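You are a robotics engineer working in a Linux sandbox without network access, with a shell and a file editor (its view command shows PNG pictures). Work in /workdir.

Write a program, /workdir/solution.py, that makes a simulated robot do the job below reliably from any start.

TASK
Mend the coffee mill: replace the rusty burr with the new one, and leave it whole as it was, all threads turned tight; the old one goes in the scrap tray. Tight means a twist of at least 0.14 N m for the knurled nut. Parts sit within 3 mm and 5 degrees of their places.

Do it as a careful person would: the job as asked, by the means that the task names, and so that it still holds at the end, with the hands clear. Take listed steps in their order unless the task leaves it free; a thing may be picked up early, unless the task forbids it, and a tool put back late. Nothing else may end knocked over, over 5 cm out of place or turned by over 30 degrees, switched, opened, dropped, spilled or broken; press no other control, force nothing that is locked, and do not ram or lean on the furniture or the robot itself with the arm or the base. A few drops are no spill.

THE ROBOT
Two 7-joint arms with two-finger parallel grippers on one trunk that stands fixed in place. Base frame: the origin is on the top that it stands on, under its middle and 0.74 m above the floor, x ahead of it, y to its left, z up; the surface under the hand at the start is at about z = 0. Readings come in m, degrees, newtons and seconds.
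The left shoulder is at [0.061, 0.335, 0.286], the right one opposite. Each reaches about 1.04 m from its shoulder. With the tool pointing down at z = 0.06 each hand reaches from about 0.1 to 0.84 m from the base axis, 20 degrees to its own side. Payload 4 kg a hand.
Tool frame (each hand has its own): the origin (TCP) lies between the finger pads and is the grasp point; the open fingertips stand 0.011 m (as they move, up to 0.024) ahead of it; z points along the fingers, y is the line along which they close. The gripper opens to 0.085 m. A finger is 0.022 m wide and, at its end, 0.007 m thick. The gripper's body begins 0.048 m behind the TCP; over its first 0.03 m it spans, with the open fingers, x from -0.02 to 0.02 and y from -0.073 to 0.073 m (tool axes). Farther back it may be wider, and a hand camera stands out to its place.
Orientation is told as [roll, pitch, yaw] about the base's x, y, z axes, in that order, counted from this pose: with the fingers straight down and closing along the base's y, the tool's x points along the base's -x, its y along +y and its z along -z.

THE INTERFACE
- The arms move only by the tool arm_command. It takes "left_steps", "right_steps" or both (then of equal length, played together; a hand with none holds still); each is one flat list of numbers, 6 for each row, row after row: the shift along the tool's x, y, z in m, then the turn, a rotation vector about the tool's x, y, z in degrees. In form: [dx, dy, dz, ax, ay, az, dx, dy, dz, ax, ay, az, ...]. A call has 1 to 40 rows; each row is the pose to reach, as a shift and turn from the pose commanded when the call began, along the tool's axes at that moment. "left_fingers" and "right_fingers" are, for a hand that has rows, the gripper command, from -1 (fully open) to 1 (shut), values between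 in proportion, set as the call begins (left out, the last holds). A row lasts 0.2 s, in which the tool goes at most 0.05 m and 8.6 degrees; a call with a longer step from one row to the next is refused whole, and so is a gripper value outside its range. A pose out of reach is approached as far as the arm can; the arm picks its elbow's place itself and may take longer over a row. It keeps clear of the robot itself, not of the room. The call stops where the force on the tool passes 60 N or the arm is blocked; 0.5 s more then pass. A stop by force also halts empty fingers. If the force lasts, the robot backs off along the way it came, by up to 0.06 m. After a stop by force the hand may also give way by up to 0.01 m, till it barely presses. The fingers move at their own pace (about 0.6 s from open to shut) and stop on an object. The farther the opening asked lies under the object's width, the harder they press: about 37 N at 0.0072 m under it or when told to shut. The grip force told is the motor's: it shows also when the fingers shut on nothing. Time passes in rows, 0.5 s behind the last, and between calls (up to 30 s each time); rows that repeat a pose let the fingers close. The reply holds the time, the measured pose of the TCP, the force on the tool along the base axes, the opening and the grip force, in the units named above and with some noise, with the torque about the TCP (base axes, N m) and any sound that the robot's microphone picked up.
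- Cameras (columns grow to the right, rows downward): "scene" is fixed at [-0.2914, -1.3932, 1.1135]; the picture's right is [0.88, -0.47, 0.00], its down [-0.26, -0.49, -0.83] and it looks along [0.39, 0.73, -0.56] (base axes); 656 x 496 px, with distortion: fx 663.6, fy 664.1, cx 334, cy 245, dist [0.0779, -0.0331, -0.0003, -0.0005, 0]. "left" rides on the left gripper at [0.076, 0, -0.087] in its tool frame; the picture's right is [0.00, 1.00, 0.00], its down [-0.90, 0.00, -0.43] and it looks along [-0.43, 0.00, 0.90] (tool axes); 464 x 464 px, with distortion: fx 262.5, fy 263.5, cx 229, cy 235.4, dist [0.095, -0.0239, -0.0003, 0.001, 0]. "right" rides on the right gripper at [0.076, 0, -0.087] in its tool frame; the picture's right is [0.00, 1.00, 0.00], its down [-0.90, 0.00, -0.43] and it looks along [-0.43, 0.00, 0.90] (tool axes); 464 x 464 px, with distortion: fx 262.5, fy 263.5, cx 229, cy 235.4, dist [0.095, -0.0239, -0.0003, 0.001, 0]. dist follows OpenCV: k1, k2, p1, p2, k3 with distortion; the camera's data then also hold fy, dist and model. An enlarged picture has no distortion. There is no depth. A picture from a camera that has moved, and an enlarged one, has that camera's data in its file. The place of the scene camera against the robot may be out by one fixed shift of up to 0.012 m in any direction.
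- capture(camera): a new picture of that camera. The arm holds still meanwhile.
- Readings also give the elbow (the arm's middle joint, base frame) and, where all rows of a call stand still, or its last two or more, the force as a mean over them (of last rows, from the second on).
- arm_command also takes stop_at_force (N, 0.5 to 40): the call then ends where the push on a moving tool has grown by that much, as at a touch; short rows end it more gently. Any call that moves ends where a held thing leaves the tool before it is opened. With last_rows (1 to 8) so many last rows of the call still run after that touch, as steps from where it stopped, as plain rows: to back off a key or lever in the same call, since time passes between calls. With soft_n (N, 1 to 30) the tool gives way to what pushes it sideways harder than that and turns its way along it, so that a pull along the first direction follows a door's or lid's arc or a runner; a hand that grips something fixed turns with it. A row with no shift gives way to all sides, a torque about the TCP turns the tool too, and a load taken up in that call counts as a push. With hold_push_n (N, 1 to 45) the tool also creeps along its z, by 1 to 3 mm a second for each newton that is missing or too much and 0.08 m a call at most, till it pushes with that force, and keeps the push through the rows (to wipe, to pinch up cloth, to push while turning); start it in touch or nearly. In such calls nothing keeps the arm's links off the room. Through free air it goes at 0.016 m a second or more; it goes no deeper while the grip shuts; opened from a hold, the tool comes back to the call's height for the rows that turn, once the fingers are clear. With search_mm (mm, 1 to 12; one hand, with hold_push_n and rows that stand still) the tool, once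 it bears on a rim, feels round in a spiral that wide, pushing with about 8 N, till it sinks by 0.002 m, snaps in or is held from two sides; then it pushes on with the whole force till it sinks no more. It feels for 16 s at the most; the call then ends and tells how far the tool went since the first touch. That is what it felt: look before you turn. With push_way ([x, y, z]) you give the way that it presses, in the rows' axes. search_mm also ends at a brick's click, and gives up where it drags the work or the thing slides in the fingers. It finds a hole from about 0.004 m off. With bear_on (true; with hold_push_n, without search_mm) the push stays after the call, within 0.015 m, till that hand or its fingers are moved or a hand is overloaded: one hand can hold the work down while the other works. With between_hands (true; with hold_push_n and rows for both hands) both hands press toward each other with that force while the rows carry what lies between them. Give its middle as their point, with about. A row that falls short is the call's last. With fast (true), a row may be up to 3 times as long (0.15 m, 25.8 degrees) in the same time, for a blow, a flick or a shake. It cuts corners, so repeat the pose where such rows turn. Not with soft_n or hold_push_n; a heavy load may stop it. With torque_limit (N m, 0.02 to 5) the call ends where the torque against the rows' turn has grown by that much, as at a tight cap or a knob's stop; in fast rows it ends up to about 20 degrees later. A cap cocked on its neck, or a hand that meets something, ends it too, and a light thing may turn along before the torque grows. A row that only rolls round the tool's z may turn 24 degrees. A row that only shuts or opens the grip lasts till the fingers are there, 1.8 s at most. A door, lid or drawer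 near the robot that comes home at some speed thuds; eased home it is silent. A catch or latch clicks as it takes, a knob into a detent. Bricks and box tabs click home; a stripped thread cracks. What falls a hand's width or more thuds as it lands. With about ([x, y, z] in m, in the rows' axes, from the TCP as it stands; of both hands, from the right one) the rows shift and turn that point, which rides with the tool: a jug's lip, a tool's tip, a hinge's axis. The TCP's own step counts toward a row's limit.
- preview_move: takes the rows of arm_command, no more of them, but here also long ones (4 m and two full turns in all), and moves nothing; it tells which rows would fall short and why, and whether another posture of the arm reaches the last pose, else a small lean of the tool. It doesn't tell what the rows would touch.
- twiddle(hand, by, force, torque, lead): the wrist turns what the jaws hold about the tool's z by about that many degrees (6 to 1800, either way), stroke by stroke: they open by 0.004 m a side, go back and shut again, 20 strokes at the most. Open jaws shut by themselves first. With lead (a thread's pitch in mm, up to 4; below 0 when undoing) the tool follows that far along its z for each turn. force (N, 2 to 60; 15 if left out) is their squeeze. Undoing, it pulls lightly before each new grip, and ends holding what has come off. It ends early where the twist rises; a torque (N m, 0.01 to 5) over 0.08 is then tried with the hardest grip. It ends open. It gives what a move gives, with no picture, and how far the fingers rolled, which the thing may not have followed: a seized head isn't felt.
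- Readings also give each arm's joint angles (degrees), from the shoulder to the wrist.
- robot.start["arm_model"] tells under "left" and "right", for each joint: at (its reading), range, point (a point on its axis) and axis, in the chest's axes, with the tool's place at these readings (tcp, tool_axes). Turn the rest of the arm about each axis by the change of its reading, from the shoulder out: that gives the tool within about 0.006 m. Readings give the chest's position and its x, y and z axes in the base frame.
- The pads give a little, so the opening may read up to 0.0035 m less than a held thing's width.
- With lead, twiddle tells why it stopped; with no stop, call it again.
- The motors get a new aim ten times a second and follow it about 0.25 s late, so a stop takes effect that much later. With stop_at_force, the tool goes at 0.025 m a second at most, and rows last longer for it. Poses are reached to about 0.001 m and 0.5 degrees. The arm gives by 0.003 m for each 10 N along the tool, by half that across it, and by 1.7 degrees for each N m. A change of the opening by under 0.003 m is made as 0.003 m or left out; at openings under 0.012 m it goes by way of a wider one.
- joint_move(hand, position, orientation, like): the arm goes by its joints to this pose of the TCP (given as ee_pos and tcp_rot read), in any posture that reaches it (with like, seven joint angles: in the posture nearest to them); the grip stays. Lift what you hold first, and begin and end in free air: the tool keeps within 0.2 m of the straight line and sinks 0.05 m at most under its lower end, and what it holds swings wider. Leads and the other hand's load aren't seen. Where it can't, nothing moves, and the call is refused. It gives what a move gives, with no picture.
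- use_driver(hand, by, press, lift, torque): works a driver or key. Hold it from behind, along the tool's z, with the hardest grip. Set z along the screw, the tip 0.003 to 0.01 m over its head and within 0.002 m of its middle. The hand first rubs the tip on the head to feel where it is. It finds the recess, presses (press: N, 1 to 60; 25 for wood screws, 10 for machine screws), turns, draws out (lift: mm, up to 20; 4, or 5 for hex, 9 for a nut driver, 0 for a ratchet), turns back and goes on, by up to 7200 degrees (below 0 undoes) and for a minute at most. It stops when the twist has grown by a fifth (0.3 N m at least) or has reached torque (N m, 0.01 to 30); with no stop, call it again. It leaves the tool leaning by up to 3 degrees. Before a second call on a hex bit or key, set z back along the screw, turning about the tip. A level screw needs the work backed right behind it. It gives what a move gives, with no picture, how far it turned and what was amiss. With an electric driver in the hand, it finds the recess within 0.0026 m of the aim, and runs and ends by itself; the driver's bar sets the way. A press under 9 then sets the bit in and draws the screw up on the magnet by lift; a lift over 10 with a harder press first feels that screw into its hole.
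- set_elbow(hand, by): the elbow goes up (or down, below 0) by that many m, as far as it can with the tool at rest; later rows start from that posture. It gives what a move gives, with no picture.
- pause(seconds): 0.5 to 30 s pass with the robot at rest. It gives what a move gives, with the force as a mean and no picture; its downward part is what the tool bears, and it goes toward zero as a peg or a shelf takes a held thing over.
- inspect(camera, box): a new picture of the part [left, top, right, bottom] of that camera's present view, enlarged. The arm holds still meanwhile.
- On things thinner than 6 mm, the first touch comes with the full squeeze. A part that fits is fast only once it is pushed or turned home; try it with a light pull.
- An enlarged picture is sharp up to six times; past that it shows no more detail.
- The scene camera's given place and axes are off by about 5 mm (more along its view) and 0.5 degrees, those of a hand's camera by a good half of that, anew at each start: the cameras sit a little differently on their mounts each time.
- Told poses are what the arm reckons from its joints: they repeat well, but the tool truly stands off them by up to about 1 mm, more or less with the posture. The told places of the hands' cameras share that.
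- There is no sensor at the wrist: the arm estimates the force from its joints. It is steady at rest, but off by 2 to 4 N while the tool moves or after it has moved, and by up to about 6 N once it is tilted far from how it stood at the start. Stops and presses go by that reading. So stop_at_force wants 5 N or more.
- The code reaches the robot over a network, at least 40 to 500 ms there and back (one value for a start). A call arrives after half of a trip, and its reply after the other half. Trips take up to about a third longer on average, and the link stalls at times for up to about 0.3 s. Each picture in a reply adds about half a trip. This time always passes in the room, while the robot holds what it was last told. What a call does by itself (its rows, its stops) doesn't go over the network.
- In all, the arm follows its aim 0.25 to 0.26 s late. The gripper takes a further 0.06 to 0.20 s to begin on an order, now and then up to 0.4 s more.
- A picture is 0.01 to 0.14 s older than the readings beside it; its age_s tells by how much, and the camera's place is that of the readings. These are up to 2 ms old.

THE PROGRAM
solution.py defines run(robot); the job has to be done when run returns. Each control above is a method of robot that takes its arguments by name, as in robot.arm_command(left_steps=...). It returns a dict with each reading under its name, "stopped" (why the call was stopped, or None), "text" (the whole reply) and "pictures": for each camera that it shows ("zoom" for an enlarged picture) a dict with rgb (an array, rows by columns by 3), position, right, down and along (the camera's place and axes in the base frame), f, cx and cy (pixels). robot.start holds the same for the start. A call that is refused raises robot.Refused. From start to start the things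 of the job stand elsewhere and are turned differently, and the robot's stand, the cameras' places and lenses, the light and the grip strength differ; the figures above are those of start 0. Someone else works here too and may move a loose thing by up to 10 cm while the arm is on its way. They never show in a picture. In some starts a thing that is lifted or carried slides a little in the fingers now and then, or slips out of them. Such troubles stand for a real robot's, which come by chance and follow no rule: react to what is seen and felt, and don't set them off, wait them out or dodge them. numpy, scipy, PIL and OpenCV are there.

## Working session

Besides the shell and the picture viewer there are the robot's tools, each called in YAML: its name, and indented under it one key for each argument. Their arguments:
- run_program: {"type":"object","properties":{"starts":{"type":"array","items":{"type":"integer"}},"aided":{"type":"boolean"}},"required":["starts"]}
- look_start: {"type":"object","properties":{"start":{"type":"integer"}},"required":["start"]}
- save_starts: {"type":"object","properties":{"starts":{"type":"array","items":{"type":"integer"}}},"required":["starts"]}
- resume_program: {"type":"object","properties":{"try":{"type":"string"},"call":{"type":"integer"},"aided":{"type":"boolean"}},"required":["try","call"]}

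Start 0 reads:
t: 0.0
left_ee_pos: [0.342, 0.1583, 0.4295]
left_tcp_rot: [-0.1, 0.1, 0.1]
left_contact_force: [0.0, 0.0, 0.0]
left_wrist_torque: [0.0, 0.0, 0.0]
left_opening: 0.0852
left_finger_force: 0.0
left_joint angles: [12.2, 3.2, -20.2, 81.0, 1.0, 96.1, 147.6]
left_elbow: [0.0819, 0.331, 0.706]
right_ee_pos: [0.3541, -0.1274, 0.4038]
right_tcp_rot: [0.0, 0.0, 0.0]
right_contact_force: [0.0, 0.0, 0.0]
right_wrist_torque: [0.0, 0.0, 0.0]
right_opening: 0.0852
right_finger_force: 0.0
right_joint angles: [12.1, 7.2, -25.9, 81.8, 3.1, 91.7, 142.2]
right_elbow: [0.1098, -0.3251, 0.7042]
chest position: [0.0, 0.0002, 0.2856]
chest axes: [[1.0, 0.0004, 0.0], [-0.0004, 1.0, 0.0], [0.0, 0.0, 1.0]]
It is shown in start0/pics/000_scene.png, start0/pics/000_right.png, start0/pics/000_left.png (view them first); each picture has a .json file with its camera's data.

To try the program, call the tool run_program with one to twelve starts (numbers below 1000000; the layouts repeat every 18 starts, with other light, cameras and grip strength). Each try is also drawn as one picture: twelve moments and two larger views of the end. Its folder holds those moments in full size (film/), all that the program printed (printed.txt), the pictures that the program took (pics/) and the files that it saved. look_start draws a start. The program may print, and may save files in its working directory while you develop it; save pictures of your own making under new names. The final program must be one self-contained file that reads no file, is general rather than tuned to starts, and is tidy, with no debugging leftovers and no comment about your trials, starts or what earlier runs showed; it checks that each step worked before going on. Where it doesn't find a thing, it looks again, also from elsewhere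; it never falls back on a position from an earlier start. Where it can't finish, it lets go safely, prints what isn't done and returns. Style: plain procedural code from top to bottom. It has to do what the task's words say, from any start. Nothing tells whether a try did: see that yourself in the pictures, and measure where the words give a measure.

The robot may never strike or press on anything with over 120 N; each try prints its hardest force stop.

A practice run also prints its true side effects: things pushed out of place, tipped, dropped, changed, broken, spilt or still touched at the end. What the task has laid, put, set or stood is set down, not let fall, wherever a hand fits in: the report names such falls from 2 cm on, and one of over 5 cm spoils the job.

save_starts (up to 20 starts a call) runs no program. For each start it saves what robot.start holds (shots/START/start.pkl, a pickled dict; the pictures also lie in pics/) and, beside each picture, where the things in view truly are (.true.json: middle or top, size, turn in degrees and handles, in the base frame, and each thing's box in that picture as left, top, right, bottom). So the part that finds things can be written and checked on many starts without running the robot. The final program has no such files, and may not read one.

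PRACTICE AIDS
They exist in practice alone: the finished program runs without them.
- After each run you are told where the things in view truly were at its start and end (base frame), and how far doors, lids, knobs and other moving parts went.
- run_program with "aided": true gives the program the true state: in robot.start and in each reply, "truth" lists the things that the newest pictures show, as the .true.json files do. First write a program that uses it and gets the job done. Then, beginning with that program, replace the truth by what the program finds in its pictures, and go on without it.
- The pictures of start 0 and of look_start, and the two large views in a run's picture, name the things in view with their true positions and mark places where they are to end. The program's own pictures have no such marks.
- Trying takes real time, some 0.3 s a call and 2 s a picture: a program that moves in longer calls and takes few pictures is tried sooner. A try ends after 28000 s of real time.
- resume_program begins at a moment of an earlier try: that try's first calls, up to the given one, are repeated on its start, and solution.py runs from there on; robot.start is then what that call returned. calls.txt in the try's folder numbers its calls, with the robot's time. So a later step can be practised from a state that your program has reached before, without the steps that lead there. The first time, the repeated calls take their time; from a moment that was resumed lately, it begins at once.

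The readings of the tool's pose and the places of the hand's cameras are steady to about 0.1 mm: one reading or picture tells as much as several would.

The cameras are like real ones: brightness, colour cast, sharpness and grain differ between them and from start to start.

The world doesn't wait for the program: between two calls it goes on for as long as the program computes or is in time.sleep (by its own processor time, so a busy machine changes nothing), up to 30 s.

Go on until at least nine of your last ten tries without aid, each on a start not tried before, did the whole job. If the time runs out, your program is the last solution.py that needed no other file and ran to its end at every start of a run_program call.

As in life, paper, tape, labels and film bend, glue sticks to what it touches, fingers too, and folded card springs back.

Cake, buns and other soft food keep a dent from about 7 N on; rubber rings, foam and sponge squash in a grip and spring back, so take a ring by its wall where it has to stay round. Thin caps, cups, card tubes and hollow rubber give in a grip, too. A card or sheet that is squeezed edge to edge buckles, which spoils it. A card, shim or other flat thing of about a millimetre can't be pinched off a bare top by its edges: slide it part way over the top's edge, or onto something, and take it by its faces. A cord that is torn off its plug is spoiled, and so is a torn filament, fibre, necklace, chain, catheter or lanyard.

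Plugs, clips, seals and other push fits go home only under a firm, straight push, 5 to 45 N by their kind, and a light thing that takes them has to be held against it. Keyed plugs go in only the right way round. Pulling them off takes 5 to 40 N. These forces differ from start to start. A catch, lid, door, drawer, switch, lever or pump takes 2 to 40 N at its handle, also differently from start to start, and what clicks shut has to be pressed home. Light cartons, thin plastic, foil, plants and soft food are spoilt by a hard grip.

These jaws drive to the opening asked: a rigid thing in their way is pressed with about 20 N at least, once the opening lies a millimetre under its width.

```bash
cd /workdir; ls -laR . | head -50; cat start0/pics/*.json; nproc; free -g; python3 -V
```

```text
.:
total 16
drwxr-xr-x  4 agent agent 4096 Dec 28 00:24 .
drwxr-xr-x 22 root  root  4096 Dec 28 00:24 ..
drwxr-xr-x  2 agent agent 4096 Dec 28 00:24 pics
drwxr-xr-x  3 agent agent 4096 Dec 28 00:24 start0

./pics:
total 8
drwxr-xr-x 2 agent agent 4096 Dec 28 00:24 .
drwxr-xr-x 4 agent agent 4096 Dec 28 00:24 ..

./start0:
total 12
drwxr-xr-x 3 agent agent 4096 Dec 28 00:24 .
drwxr-xr-x 4 agent agent 4096 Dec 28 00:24 ..
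drwxr-xr-x 2 agent agent 4096 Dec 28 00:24 pics

./start0/pics:
total 1120
drwxr-xr-x 2 agent agent   4096 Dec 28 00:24 .
drwxr-xr-x 3 agent agent   4096 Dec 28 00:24 ..
-rw-r--r-- 1 agent agent    270 Jan  1  1970 000_left.json
-rw-r--r-- 1 agent agent 317302 Jan  1  1970 000_left.png
-rw-r--r-- 1 agent agent    273 Jan  1  1970 000_right.json
-rw-r--r-- 1 agent agent 291934 Jan  1  1970 000_right.png
-rw-r--r-- 1 agent agent    279 Jan  1  1970 000_scene.json
-rw-r--r-- 1 agent agent 510193 Jan  1  1970 000_scene.png
{"position": [0.2655, 0.1572, 0.5164], "right": [-0.0037, 1.0, 0.0001], "down": [0.9037, 0.0033, 0.428], "along": [0.428, 0.0017, -0.9038], "f": 262.5, "cx": 229.0, "cy": 235.4, "fy": 263.5, "dist": [0.095, -0.0239, -0.0003, 0.001, 0], "model": "radial", "age_s": 0.026}{"position": [0.2787, -0.1274, 0.4908], "right": [-0.0012, 1.0, 0.0017], "down": [0.9031, 0.0004, 0.4293], "along": [0.4293, 0.0019, -0.9031], "f": 262.5, "cx": 229.0, "cy": 235.4, "fy": 263.5, "dist": [0.095, -0.0239, -0.0003, 0.001, 0], "model": "radial", "age_s": 0.032}{"position": [-0.2914, -1.3932, 1.1135], "right": [0.8805, -0.474, 0.0], "down": [-0.2631, -0.4888, -0.8318], "along": [0.3943, 0.7324, -0.5551], "f": 663.6, "cx": 334.0, "cy": 245.0, "fy": 664.1, "dist": [0.0779, -0.0331, -0.0003, -0.0005, 0], "model": "radial", "age_s": 0.027}2
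               total        used        free      shared  buff/cache   available
Mem:               3           0           3           0           0           3
Swap:              0           0           0
Python 3.13.15
```

View /workdir/start0/pics/000_scene.png

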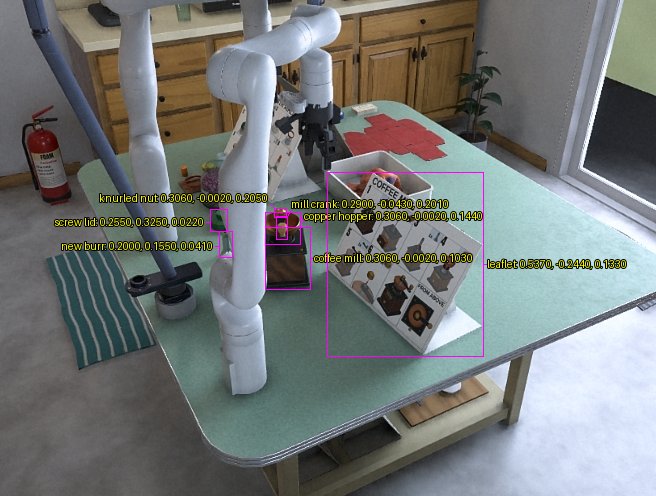

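View /workdir/start0/pics/000_right.png

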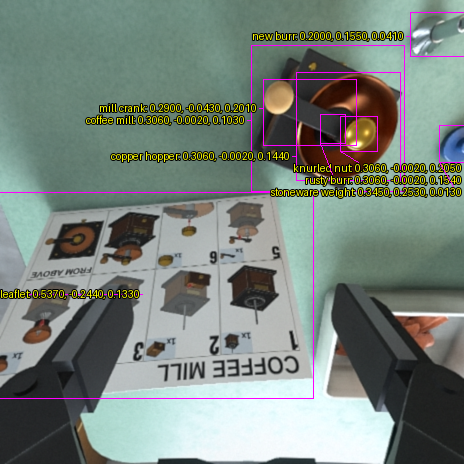

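View /workdir/start0/pics/000_left.png

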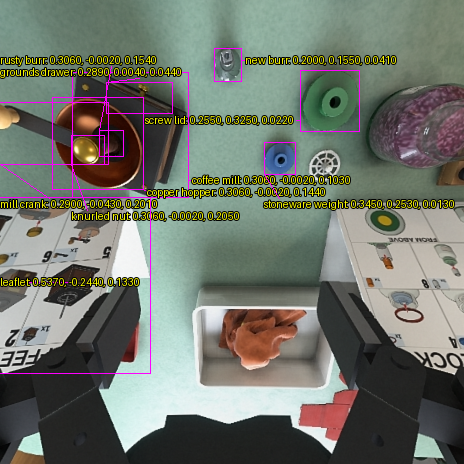

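save_starts:
  starts: [0,1,2,3,4,5,6,7,8,9,10,11,12,13,14,15,16,17]

```text
shots/0: start.pkl, pics/000_scene.true.json, pics/000_right.true.json, pics/000_left.true.json
shots/1: start.pkl, pics/000_scene.true.json, pics/000_right.true.json, pics/000_left.true.json
shots/2: start.pkl, pics/000_scene.true.json, pics/000_right.true.json, pics/000_left.true.json
shots/3: start.pkl, pics/000_scene.true.json, pics/000_right.true.json, pics/000_left.true.json
shots/4: start.pkl, pics/000_scene.true.json, pics/000_right.true.json, pics/000_left.true.json
shots/5: start.pkl, pics/000_scene.true.json, pics/000_right.true.json, pics/000_left.true.json
shots/6: start.pkl, pics/000_scene.true.json, pics/000_right.true.json, pics/000_left.true.json
shots/7: start.pkl, pics/000_scene.true.json, pics/000_right.true.json, pics/000_left.true.json
shots/8: start.pkl, pics/000_scene.true.json, pics/000_right.true.json, pics/000_left.true.json
shots/9: start.pkl, pics/000_scene.true.json, pics/000_right.true.json, pics/000_left.true.json
shots/10: start.pkl, pics/000_scene.true.json, pics/000_right.true.json, pics/000_left.true.json
shots/11: start.pkl, pics/000_scene.true.json, pics/000_right.true.json, pics/000_left.true.json
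shots/12: start.pkl, pics/000_scene.true.json, pics/000_right.true.json, pics/000_left.true.json
shots/13: start.pkl, pics/000_scene.true.json, pics/000_right.true.json, pics/000_left.true.json
shots/14: start.pkl, pics/000_scene.true.json, pics/000_right.true.json, pics/000_left.true.json
shots/15: start.pkl, pics/000_scene.true.json, pics/000_right.true.json, pics/000_left.true.json
shots/16: start.pkl, pics/000_scene.true.json, pics/000_right.true.json, pics/000_left.true.json
shots/17: start.pkl, pics/000_scene.true.json, pics/000_right.true.json, pics/000_left.true.json
```

```bash
cd /workdir; ls -R shots/0; cat shots/0/pics/*.true.json; python3 -c "
import pickle
d=pickle.load(open('shots/0/start.pkl','rb'))
for k,v in d.items():
    if k=='pictures':
        for c,p in v.items(): print(c,{a:(b if a!='rgb' else b.shape) for a,b in p.items()})
    else: print(k,repr(v))
"
```

```text
shots/0:
pics
start.pkl

shots/0/pics:
000_left.json
000_left.png
000_left.true.json
000_right.json
000_right.png
000_right.true.json
000_scene.json
000_scene.png
000_scene.true.json
{"time_s": 0.0, "things": [{"name": "coffee mill", "centre": [0.306, -0.002, 0.103], "size": [0.136, 0.136, 0.206], "yaw": -112.0, "tilt": 0, "foot_top_z": [0.0, 0.206], "box": [72, 72, 188, 197]}, {"name": "grounds drawer", "centre": [0.289, 0.004, 0.044], "size": [0.088, 0.124, 0.05], "yaw": -112.0, "tilt": 0, "foot_top_z": [0.019, 0.069], "box": [106, 82, 172, 113]}, {"name": "new burr", "centre": [0.2, 0.155, 0.041], "size": [0.044, 0.044, 0.082], "yaw": -74.0, "tilt": 0, "foot_top_z": [0.0, 0.082], "box": [214, 48, 241, 81]}, {"name": "copper hopper", "centre": [0.306, -0.002, 0.144], "size": [0.101, 0.098, 0.062], "yaw": -112.0, "tilt": 0, "foot_top_z": [0.113, 0.176], "box": [52, 97, 143, 189]}, {"name":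 "mill crank", "centre": [0.29, -0.043, 0.201], "size": [0.11, 0.025, 0.038], "yaw": -112.0, "tilt": 2, "foot_top_z": [0.18, 0.222], "box": [-9, 102, 108, 164]}, {"name": "knurled nut", "centre": [0.306, -0.002, 0.205], "size": [0.028, 0.028, 0.018], "yaw": -112.0, "tilt": 0, "foot_top_z": [0.196, 0.214], "box": [71, 135, 104, 164]}, {"name": "rusty burr", "centre": [0.306, -0.002, 0.154], "size": [0.044, 0.044, 0.082], "yaw": -112.0, "tilt": 0, "foot_top_z": [0.113, 0.195], "box": [99, 130, 123, 156]}, {"name": "leaflet", "centre": [0.537, -0.244, 0.133], "size": [0.42, 0.193, 0.265], "yaw": -85.0, "tilt": 0, "foot_top_z": [0.0, 0.265], "box": [-9, 197, 150, 373]}, {"name": "stoneware weight", "centre": [0.345, 0.253, 0.013], "size": [0.056, 0.056, 0.025], "yaw": -90.0, "tilt": 0, "foot_top_z": [0.0, 0.025], "box": [264, 142, 295, 174]}, {"name": "screw lid", "centre": [0.255, 0.325, 0.022], "size": [0.086, 0.086, 0.044], "yaw": -90.0, "tilt": 0, "foot_top_z": [0.0, 0.044], "box": [300, 70, 359, 131]}]}{"time_s": 0.0, "things": [{"name": "coffee mill", "centre": [0.306, -0.002, 0.103], "size": [0.136, 0.136, 0.206], "yaw": -112.0, "tilt": 0, "foot_top_z": [0.0, 0.206], "box": [251, 45, 404, 191]}, {"name": "grounds drawer", "centre": [0.289, 0.004, 0.044], "size": [0.088, 0.124, 0.05], "yaw": -112.0, "tilt": 0, "foot_top_z": [0.019, 0.069]}, {"name": "new burr", "centre": [0.2, 0.155, 0.041], "size": [0.044, 0.044, 0.082], "yaw": -74.0, "tilt": 0, "foot_top_z": [0.0, 0.082], "box": [410, 12, 472, 56]}, {"name": "copper hopper", "centre": [0.306, -0.002, 0.144], "size": [0.101, 0.098, 0.062], "yaw": -112.0, "tilt": 0, "foot_top_z": [0.113, 0.176], "box": [296, 72, 400, 180]}, {"name": "mill crank", "centre": [0.29, -0.043, 0.201], "size": [0.11, 0.025, 0.038], "yaw": -112.0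, "tilt": 2, "foot_top_z": [0.18, 0.222], "box": [263, 79, 356, 145]}, {"name": "knurled nut", "centre": [0.306, -0.002, 0.205], "size": [0.028, 0.028, 0.018], "yaw": -112.0, "tilt": 0, "foot_top_z": [0.196, 0.214], "box": [340, 116, 377, 151]}, {"name": "rusty burr", "centre": [0.306, -0.002, 0.154], "size": [0.044, 0.044, 0.082], "yaw": -112.0, "tilt": 0, "foot_top_z": [0.113, 0.195], "box": [320, 114, 345, 143]}, {"name": "leaflet", "centre": [0.537, -0.244, 0.133], "size": [0.42, 0.193, 0.265], "yaw": -85.0, "tilt": 0, "foot_top_z": [0.0, 0.265], "box": [-10, 192, 313, 398]}, {"name": "stoneware weight", "centre": [0.345, 0.253, 0.013], "size": [0.056, 0.056, 0.025], "yaw": -90.0, "tilt": 0, "foot_top_z": [0.0, 0.025], "box": [439, 125, 467, 162]}, {"name": "screw lid", "centre": [0.255, 0.325, 0.022], "size": [0.086, 0.086, 0.044], "yaw": -90.0, "tilt": 0, "foot_top_z": [0.0, 0.044]}]}{"time_s": 0.0, "things": [{"name": "coffee mill", "centre": [0.306, -0.002, 0.103], "size": [0.136, 0.136, 0.206], "yaw": -112.0, "tilt": 0, "foot_top_z": [0.0, 0.206], "box": [265, 227, 310, 289]}, {"name": "grounds drawer", "centre": [0.289, 0.004, 0.044], "size": [0.088, 0.124, 0.05], "yaw": -112.0, "tilt": 0, "foot_top_z": [0.019, 0.069]}, {"name": "new burr", "centre": [0.2, 0.155, 0.041], "size": [0.044, 0.044, 0.082], "yaw": -74.0, "tilt": 0, "foot_top_z": [0.0, 0.082], "box": [219, 231, 232, 257]}, {"name": "copper hopper", "centre": [0.306, -0.002, 0.144], "size": [0.101, 0.098, 0.062], "yaw": -112.0, "tilt": 0, "foot_top_z": [0.113, 0.176], "box": [265, 212, 300, 244]}, {"name": "mill crank", "centre": [0.29, -0.043, 0.201], "size": [0.11, 0.025, 0.038], "yaw": -112.0, "tilt": 2, "foot_top_z": [0.18, 0.222], "box": [276, 216, 287, 239]}, {"name": "knurled nut", "centre": [0.306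, -0.002, 0.205], "size": [0.028, 0.028, 0.018], "yaw": -112.0, "tilt": 0, "foot_top_z": [0.196, 0.214], "box": [274, 208, 286, 217]}, {"name": "rusty burr", "centre": [0.306, -0.002, 0.154], "size": [0.044, 0.044, 0.082], "yaw": -112.0, "tilt": 0, "foot_top_z": [0.113, 0.195]}, {"name": "leaflet", "centre": [0.537, -0.244, 0.133], "size": [0.42, 0.193, 0.265], "yaw": -85.0, "tilt": 0, "foot_top_z": [0.0, 0.265], "box": [327, 172, 483, 356]}, {"name": "stoneware weight", "centre": [0.345, 0.253, 0.013], "size": [0.056, 0.056, 0.025], "yaw": -90.0, "tilt": 0, "foot_top_z": [0.0, 0.025]}, {"name": "screw lid", "centre": [0.255, 0.325, 0.022], "size": [0.086, 0.086, 0.044], "yaw": -90.0, "tilt": 0, "foot_top_z": [0.0, 0.044], "box": [210, 209, 227, 231]}]}stopped None
text 't: 0.0\nleft_ee_pos: [0.342, 0.1583, 0.4295]\nleft_tcp_rot: [-0.1, 0.1, 0.1]\nleft_contact_force: [0.0, 0.0, 0.0]\nleft_wrist_torque: [0.0, 0.0, 0.0]\nleft_opening: 0.0852\nleft_finger_force: 0.0\nleft_joint angles: [12.2, 3.2, -20.2, 81.0, 1.0, 96.1, 147.6]\nleft_elbow: [0.0819, 0.331, 0.706]\nright_ee_pos: [0.3541, -0.1274, 0.4038]\nright_tcp_rot: [0.0, 0.0, 0.0]\nright_contact_force: [0.0, 0.0, 0.0]\nright_wrist_torque: [0.0, 0.0, 0.0]\nright_opening: 0.0852\nright_finger_force: 0.0\nright_joint angles: [12.1, 7.2, -25.9, 81.8, 3.1, 91.7, 142.2]\nright_elbow: [0.1098, -0.3251, 0.7042]\nchest position: [0.0, 0.0002, 0.2856]\nchest axes: [[1.0, 0.0004, 0.0], [-0.0004, 1.0, 0.0], [0.0, 0.0, 1.0]]'
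t 0.0
left_ee_pos [0.342, 0.1583, 0.4295]
left_tcp_rot [-0.1, 0.1, 0.1]
left_contact_force [0.0, 0.0, 0.0]
left_wrist_torque [0.0, 0.0, 0.0]
left_opening 0.0852
left_finger_force 0.0
left_joint angles [12.2, 3.2, -20.2, 81.0, 1.0, 96.1, 147.6]
left_elbow [0.0819, 0.331, 0.706]
right_ee_pos [0.3541, -0.1274, 0.4038]
right_tcp_rot [0.0, 0.0, 0.0]
right_contact_force [0.0, 0.0, 0.0]
right_wrist_torque [0.0, 0.0, 0.0]
right_opening 0.0852
right_finger_force 0.0
right_joint angles [12.1, 7.2, -25.9, 81.8, 3.1, 91.7, 142.2]
right_elbow [0.1098, -0.3251, 0.7042]
chest position [0.0, 0.0002, 0.2856]
chest axes [[1.0, 0.0004, 0.0], [-0.0004, 1.0, 0.0], [0.0, 0.0, 1.0]]
scene {'position': array([-0.2914, -1.3932,  1.1135]), 'right': array([ 0.8805, -0.474 ,  0.    ]), 'down': array([-0.2631, -0.4888, -0.8318]), 'along': array([ 0.3943,  0.7324, -0.5551]), 'f': 663.6, 'cx': 334.0, 'cy': 245.0, 'fy': 664.1, 'dist': array([ 0.0779, -0.0331, -0.0003, -0.0005,  0.    ]), 'model': 'radial', 'age_s': 0.027, 'rgb': (496, 656, 3)}
right {'position': array([ 0.2787, -0.1274,  0.4908]), 'right': array([-0.0012,  1.    ,  0.0017]), 'down': array([9.031e-01, 4.000e-04, 4.293e-01]), 'along': array([ 0.4293,  0.0019, -0.9031]), 'f': 262.5, 'cx': 229.0, 'cy': 235.4, 'fy': 263.5, 'dist': array([ 0.095 , -0.0239, -0.0003,  0.001 ,  0.    ]), 'model': 'radial', 'age_s': 0.032, 'rgb': (464, 464, 3)}
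left {'position': array([0.2655, 0.1572, 0.5164]), 'right': array([-3.7e-03,  1.0e+00,  1.0e-04]), 'down': array([0.9037, 0.0033, 0.428 ]), 'along': array([ 0.428 ,  0.0017, -0.9038]), 'f': 262.5, 'cx': 229.0, 'cy': 235.4, 'fy': 263.5, 'dist': array([ 0.095 , -0.0239, -0.0003,  0.001 ,  0.    ]), 'model': 'radial', 'age_s': 0.026, 'rgb': (464, 464, 3)}
arm_model {'left': {'at': [12.2, 3.21, -20.23, 80.97, 1.0, 96.1, 147.58], 'range': [[-175.0, 175.0], [-126.0, 126.0], [-175.0, 175.0], [2.0, 145.0], [-175.0, 175.0], [-117.0, 117.0], [-175.0, 175.0]], 'point': [[0.06, 0.33, -0.1283], [0.0611, 0.3353, 0.0], [0.074, 0.339, 0.2101], [0.0821, 0.3311, 0.4203], [0.2539, 0.215, 0.4422], [0.3429, 0.1586, 0.4533], [0.3424, 0.1583, 0.2858]], 'axis': [[0.0, 0.0, -1.0], [0.2114, 0.9774, 0.0], [0.0548, -0.0118, 0.9984], [0.5358, 0.8441, -0.0194], [0.8407, -0.5313, 0.1047], [0.5344, 0.8452, -0.002], [-0.0024, -0.0009, -1.0]], 'slides': [False, False, False, False, False, False, False], 'tcp': [0.3421, 0.1582, 0.1438], 'tool_axes': [[-1.0, -0.002, 0.0024], [-0.002, 1.0, -0.0009], [-0.0024, -0.0009, -1.0]]}, 'right': {'at': [12.09, 7.17, -25.95, 81.84, 3.11, 91.71, 142.19], 'range': [[-175.0, 175.0], [-126.0, 126.0], [-175.0, 175.0], [2.0, 145.0], [-175.0, 175.0], [-117.0, 117.0], [-175.0, 175.0]], 'point': [[0.06, -0.33, -0.1283], [0.0611, -0.3353, 0.0], [0.0881, -0.336, 0.2088], [0.1099, -0.3255, 0.4179], [0.2707, -0.1928, 0.4244], [0.3543, -0.1279, 0.4276], [0.3541, -0.1277, 0.2601]], 'axis': [[0.0, 0.0, 1.0], [-0.2094, 0.9778, 0.0], [-0.122, -0.0261, -0.9922], [-0.6128, 0.7883, 0.0546], [-0.7902, -0.6122, -0.0298], [-0.6125, 0.7905, 0.0003], [0.0003, -0.0002, 1.0]], 'slides': [False, False, False, False, False, False, False], 'tcp': [0.3541, -0.1277, 0.1181], 'tool_axes': [[-1.0, 0.0007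, 0.0003], [0.0007, 1.0, 0.0002], [-0.0003, 0.0002, -1.0]]}}
```

```bash
cd /workdir; python3 -c "
import json,pickle
for s in range(18):
    T={}
    for c in ['scene','left','right']:
        for t in json.load(open(f'shots/{s}/pics/000_{c}.true.json'))['things']:
            T[t['name']]=t
    d=pickle.load(open(f'shots/{s}/start.pkl','rb'))
    print('==',s,d['left_ee_pos'],d['right_ee_pos'],d['chest position'],d['pictures']['scene']['position'])
    for n,t in T.items(): print('   ',n,t['centre'],t['size'],t['yaw'],t['tilt'],t['foot_top_z'])
" | head -230
```

```text
== 0 [0.342, 0.1583, 0.4295] [0.3541, -0.1274, 0.4038] [0.0, 0.0002, 0.2856] [-0.2914 -1.3932  1.1135]
    coffee mill [0.306, -0.002, 0.103] [0.136, 0.136, 0.206] -112.0 0 [0.0, 0.206]
    grounds drawer [0.289, 0.004, 0.044] [0.088, 0.124, 0.05] -112.0 0 [0.019, 0.069]
    new burr [0.2, 0.155, 0.041] [0.044, 0.044, 0.082] -74.0 0 [0.0, 0.082]
    copper hopper [0.306, -0.002, 0.144] [0.101, 0.098, 0.062] -112.0 0 [0.113, 0.176]
    mill crank [0.29, -0.043, 0.201] [0.11, 0.025, 0.038] -112.0 2 [0.18, 0.222]
    knurled nut [0.306, -0.002, 0.205] [0.028, 0.028, 0.018] -112.0 0 [0.196, 0.214]
    rusty burr [0.306, -0.002, 0.154] [0.044, 0.044, 0.082] -112.0 0 [0.113, 0.195]
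    leaflet [0.537, -0.244, 0.133] [0.42, 0.193, 0.265] -85.0 0 [0.0, 0.265]
    stoneware weight [0.345, 0.253, 0.013] [0.056, 0.056, 0.025] -90.0 0 [0.0, 0.025]
    screw lid [0.255, 0.325, 0.022] [0.086, 0.086, 0.044] -90.0 0 [0.0, 0.044]
== 1 [0.3495, 0.1397, 0.3858] [0.356, -0.1207, 0.3842] [0.0002, -0.0, 0.2858] [-1.3668 -1.2184  0.7551]
    coffee mill [0.311, 0.001, 0.103] [0.136, 0.136, 0.206] -82.0 0 [0.0, 0.206]
    grounds drawer [0.293, -0.001, 0.044] [0.088, 0.124, 0.05] -82.0 0 [0.019, 0.069]
    new burr [0.24, 0.166, 0.041] [0.044, 0.044, 0.082] 53.0 0 [0.0, 0.082]
    copper hopper [0.311, 0.001, 0.144] [0.101, 0.098, 0.062] -82.0 0 [0.113, 0.176]
    mill crank [0.317, -0.042, 0.201] [0.11, 0.025, 0.038] -82.0 2 [0.18, 0.222]
    knurled nut [0.311, 0.001, 0.205] [0.028, 0.028, 0.018] -82.0 0 [0.196, 0.214]
    rusty burr [0.311, 0.001, 0.154] [0.044, 0.044, 0.082] -82.0 0 [0.113, 0.195]
    leaflet [0.564, -0.208, 0.133] [0.42, 0.193, 0.265] -100.0 0 [0.0, 0.265]
    stoneware weight [0.345, 0.253, 0.013] [0.056, 0.056, 0.025] -90.0 0 [0.0, 0.025]
    screw lid [0.255, 0.325, 0.022] [0.086, 0.086, 0.044] -90.0 0 [0.0, 0.044]
    press grid [0.36, 0.34, 0.016] [0.058, 0.058, 0.031] -90.0 0 [0.0, 0.031]
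== 2 [0.3721, 0.2706, 0.4051] [0.3658, -0.0879, 0.3838] [0.0001, -0.0001, 0.2858] [-0.2827 -0.5156  1.2717]
    coffee mill [0.145, 0.098, 0.103] [0.136, 0.136, 0.206] -79.0 0 [0.0, 0.206]
    grounds drawer [0.127, 0.095, 0.044] [0.088, 0.124, 0.05] -79.0 0 [0.019, 0.069]
    new burr [0.312, 0.032, 0.041] [0.044, 0.044, 0.082] 2.0 0 [0.0, 0.082]
    copper hopper [0.145, 0.098, 0.144] [0.101, 0.098, 0.062] -79.0 0 [0.113, 0.176]
    mill crank [0.154, 0.055, 0.201] [0.11, 0.025, 0.038] -79.0 2 [0.18, 0.222]
    knurled nut [0.145, 0.098, 0.205] [0.028, 0.028, 0.018] -79.0 0 [0.196, 0.214]
    rusty burr [0.145, 0.098, 0.154] [0.044, 0.044, 0.082] -79.0 0 [0.113, 0.195]
    leaflet [0.491, -0.152, 0.133] [0.42, 0.193, 0.265] -96.0 0 [0.0, 0.265]
    stoneware weight [0.345, 0.353, 0.013] [0.056, 0.056, 0.025] -90.0 0 [0.0, 0.025]
    screw lid [0.255, 0.425, 0.022] [0.086, 0.086, 0.044] -90.0 0 [0.0, 0.044]
    press grid [0.36, 0.44, 0.016] [0.058, 0.058, 0.031] -90.0 0 [0.0, 0.031]
== 3 [0.3521, 0.1335, 0.4252] [0.4022, -0.2234, 0.3672] [-0.0001, 0.0001, 0.2859] [-0.0447  0.8287  0.3732]
    coffee mill [0.272, -0.058, 0.103] [0.136, 0.136, 0.206] -58.0 0 [0.0, 0.206]
    grounds drawer [0.257, -0.068, 0.044] [0.088, 0.124, 0.05] -58.0 0 [0.019, 0.069]
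    new burr [0.18, 0.166, 0.041] [0.044, 0.044, 0.082] 15.0 0 [0.0, 0.082]
    copper hopper [0.272, -0.058, 0.144] [0.101, 0.098, 0.062] -58.0 0 [0.113, 0.176]
    mill crank [0.296, -0.095, 0.201] [0.11, 0.025, 0.038] -58.0 2 [0.18, 0.222]
    knurled nut [0.272, -0.058, 0.205] [0.028, 0.028, 0.018] -58.0 0 [0.196, 0.214]
    rusty burr [0.272, -0.058, 0.154] [0.044, 0.044, 0.082] -58.0 0 [0.113, 0.195]
    leaflet [0.529, -0.084, 0.133] [0.42, 0.193, 0.265] -94.0 0 [0.0, 0.265]
== 4 [0.3103, 0.2128, 0.3954] [0.3665, -0.0843, 0.3882] [-0.0001, -0.0001, 0.2856] [-0.5174  0.8715  1.4187]
    coffee mill [0.161, 0.084, 0.103] [0.136, 0.136, 0.206] -123.0 0 [0.0, 0.206]
    grounds drawer [0.146, 0.094, 0.044] [0.088, 0.124, 0.05] -123.0 0 [0.019, 0.069]
    new burr [0.299, -0.022, 0.041] [0.044, 0.044, 0.082] -102.0 0 [0.0, 0.082]
    copper hopper [0.161, 0.084, 0.144] [0.101, 0.098, 0.062] -123.0 0 [0.113, 0.176]
    mill crank [0.138, 0.047, 0.201] [0.11, 0.025, 0.038] -123.0 2 [0.18, 0.222]
    knurled nut [0.161, 0.084, 0.205] [0.028, 0.028, 0.018] -123.0 0 [0.196, 0.214]
    rusty burr [0.161, 0.084, 0.154] [0.044, 0.044, 0.082] -123.0 0 [0.113, 0.195]Traceback (most recent call last):
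  File "<string>", line 10, in <module>
    for n,t in T.items(): print('   ',n,t['centre'],t['size'],t['yaw'],t['tilt'],t['foot_top_z'])
                                        ~^^^^^^^^^^
KeyError: 'centre'
```

```bash
cd /workdir; mkdir -p my; python3 -c "
import pickle,numpy as np,cv2
for g in range(3):
    rows=[]
    for s in range(g*6,g*6+6):
        d=pickle.load(open(f'shots/{s}/start.pkl','rb'))
        ims=[d['pictures'][c]['rgb'] for c in ['scene','right','left']]
        ims=[cv2.resize(i,(int(i.shape[1]*464/i.shape[0]),464)) for i in ims]
        r=np.hstack(ims); r=np.ascontiguousarray(r[:,:,::-1]); cv2.putText(r,str(s),(5,25),0,1,(0,0,255),2)
        rows.append(r)
    w=max(r.shape[1] for r in rows)
    rows=[np.pad(r,((0,0),(0,w-r.shape[1]),(0,0))) for r in rows]
    cv2.imwrite(f'my/ov{g}a.png',np.vstack(rows[:3]));cv2.imwrite(f'my/ov{g}b.png',np.vstack(rows[3:]))
"
```

```text
(no output)
```

```bash
cd /workdir; python3 -c "
import json,pickle
for s in range(18):
    T={}
    for c in ['scene','left','right']:
        for t in json.load(open(f'shots/{s}/pics/000_{c}.true.json'))['things']:
            T[t['name']]=t
    d=pickle.load(open(f'shots/{s}/start.pkl','rb'))
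    print('==',s,d['left_ee_pos'],d['right_ee_pos'],d['chest position'],d['pictures']['scene']['position'])
    for n,t in T.items():
        if n in ('grounds drawer','copper hopper','mill crank','knurled nut','rusty burr','press grid','screw lid','stoneware weight'): continue
        if 'centre' in t: print('   ',n,t['centre'],t['size'],t['yaw'],t['tilt'],t['foot_top_z'])
        else: print('   ',t)
" | head -230
```

```text
== 0 [0.342, 0.1583, 0.4295] [0.3541, -0.1274, 0.4038] [0.0, 0.0002, 0.2856] [-0.2914 -1.3932  1.1135]
    coffee mill [0.306, -0.002, 0.103] [0.136, 0.136, 0.206] -112.0 0 [0.0, 0.206]
    new burr [0.2, 0.155, 0.041] [0.044, 0.044, 0.082] -74.0 0 [0.0, 0.082]
    leaflet [0.537, -0.244, 0.133] [0.42, 0.193, 0.265] -85.0 0 [0.0, 0.265]
== 1 [0.3495, 0.1397, 0.3858] [0.356, -0.1207, 0.3842] [0.0002, -0.0, 0.2858] [-1.3668 -1.2184  0.7551]
    coffee mill [0.311, 0.001, 0.103] [0.136, 0.136, 0.206] -82.0 0 [0.0, 0.206]
    new burr [0.24, 0.166, 0.041] [0.044, 0.044, 0.082] 53.0 0 [0.0, 0.082]
    leaflet [0.564, -0.208, 0.133] [0.42, 0.193, 0.265] -100.0 0 [0.0, 0.265]
== 2 [0.3721, 0.2706, 0.4051] [0.3658, -0.0879, 0.3838] [0.0001, -0.0001, 0.2858] [-0.2827 -0.5156  1.2717]
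    coffee mill [0.145, 0.098, 0.103] [0.136, 0.136, 0.206] -79.0 0 [0.0, 0.206]
    new burr [0.312, 0.032, 0.041] [0.044, 0.044, 0.082] 2.0 0 [0.0, 0.082]
    leaflet [0.491, -0.152, 0.133] [0.42, 0.193, 0.265] -96.0 0 [0.0, 0.265]
== 3 [0.3521, 0.1335, 0.4252] [0.4022, -0.2234, 0.3672] [-0.0001, 0.0001, 0.2859] [-0.0447  0.8287  0.3732]
    coffee mill [0.272, -0.058, 0.103] [0.136, 0.136, 0.206] -58.0 0 [0.0, 0.206]
    new burr [0.18, 0.166, 0.041] [0.044, 0.044, 0.082] 15.0 0 [0.0, 0.082]
    leaflet [0.529, -0.084, 0.133] [0.42, 0.193, 0.265] -94.0 0 [0.0, 0.265]
== 4 [0.3103, 0.2128, 0.3954] [0.3665, -0.0843, 0.3882] [-0.0001, -0.0001, 0.2856] [-0.5174  0.8715  1.4187]
    coffee mill [0.161, 0.084, 0.103] [0.136, 0.136, 0.206] -123.0 0 [0.0, 0.206]
    new burr [0.299, -0.022, 0.041] [0.044, 0.044, 0.082] -102.0 0 [0.0, 0.082]
    {'name': 'handmill scrap', 'top': [0.79, -0.03, 0.004], 'size': [0.119, 0.104], 'yaw': -10.0}
    leaflet [0.471, -0.127, 0.133] [0.42, 0.193, 0.265] -90.0 0 [0.0, 0.265]
== 5 [0.3758, 0.5016, 0.4098] [0.3733, -0.3354, 0.4105] [0.0001, 0.0001, 0.2858] [0.0544 1.2014 0.5117]
    coffee mill [0.626, 0.467, 0.103] [0.136, 0.136, 0.206] 153.0 0 [0.0, 0.206]
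    new burr [0.791, 0.491, 0.041] [0.044, 0.044, 0.082] 40.0 0 [0.0, 0.082]
    {'name': 'handmill scrap', 'top': [0.233, 0.064, 0.004], 'size': [0.119, 0.104], 'yaw': -145.0}
    leaflet [0.363, 0.237, 0.133] [0.42, 0.193, 0.265] 140.0 0 [0.0, 0.265]Traceback (most recent call last):
  File "<string>", line 12, in <module>
    if 'centre' in t: print('   ',n,t['centre'],t['size'],t['yaw'],t['tilt'],t['foot_top_z'])
                                                ~^^^^^^^^
KeyError: 'size'
```

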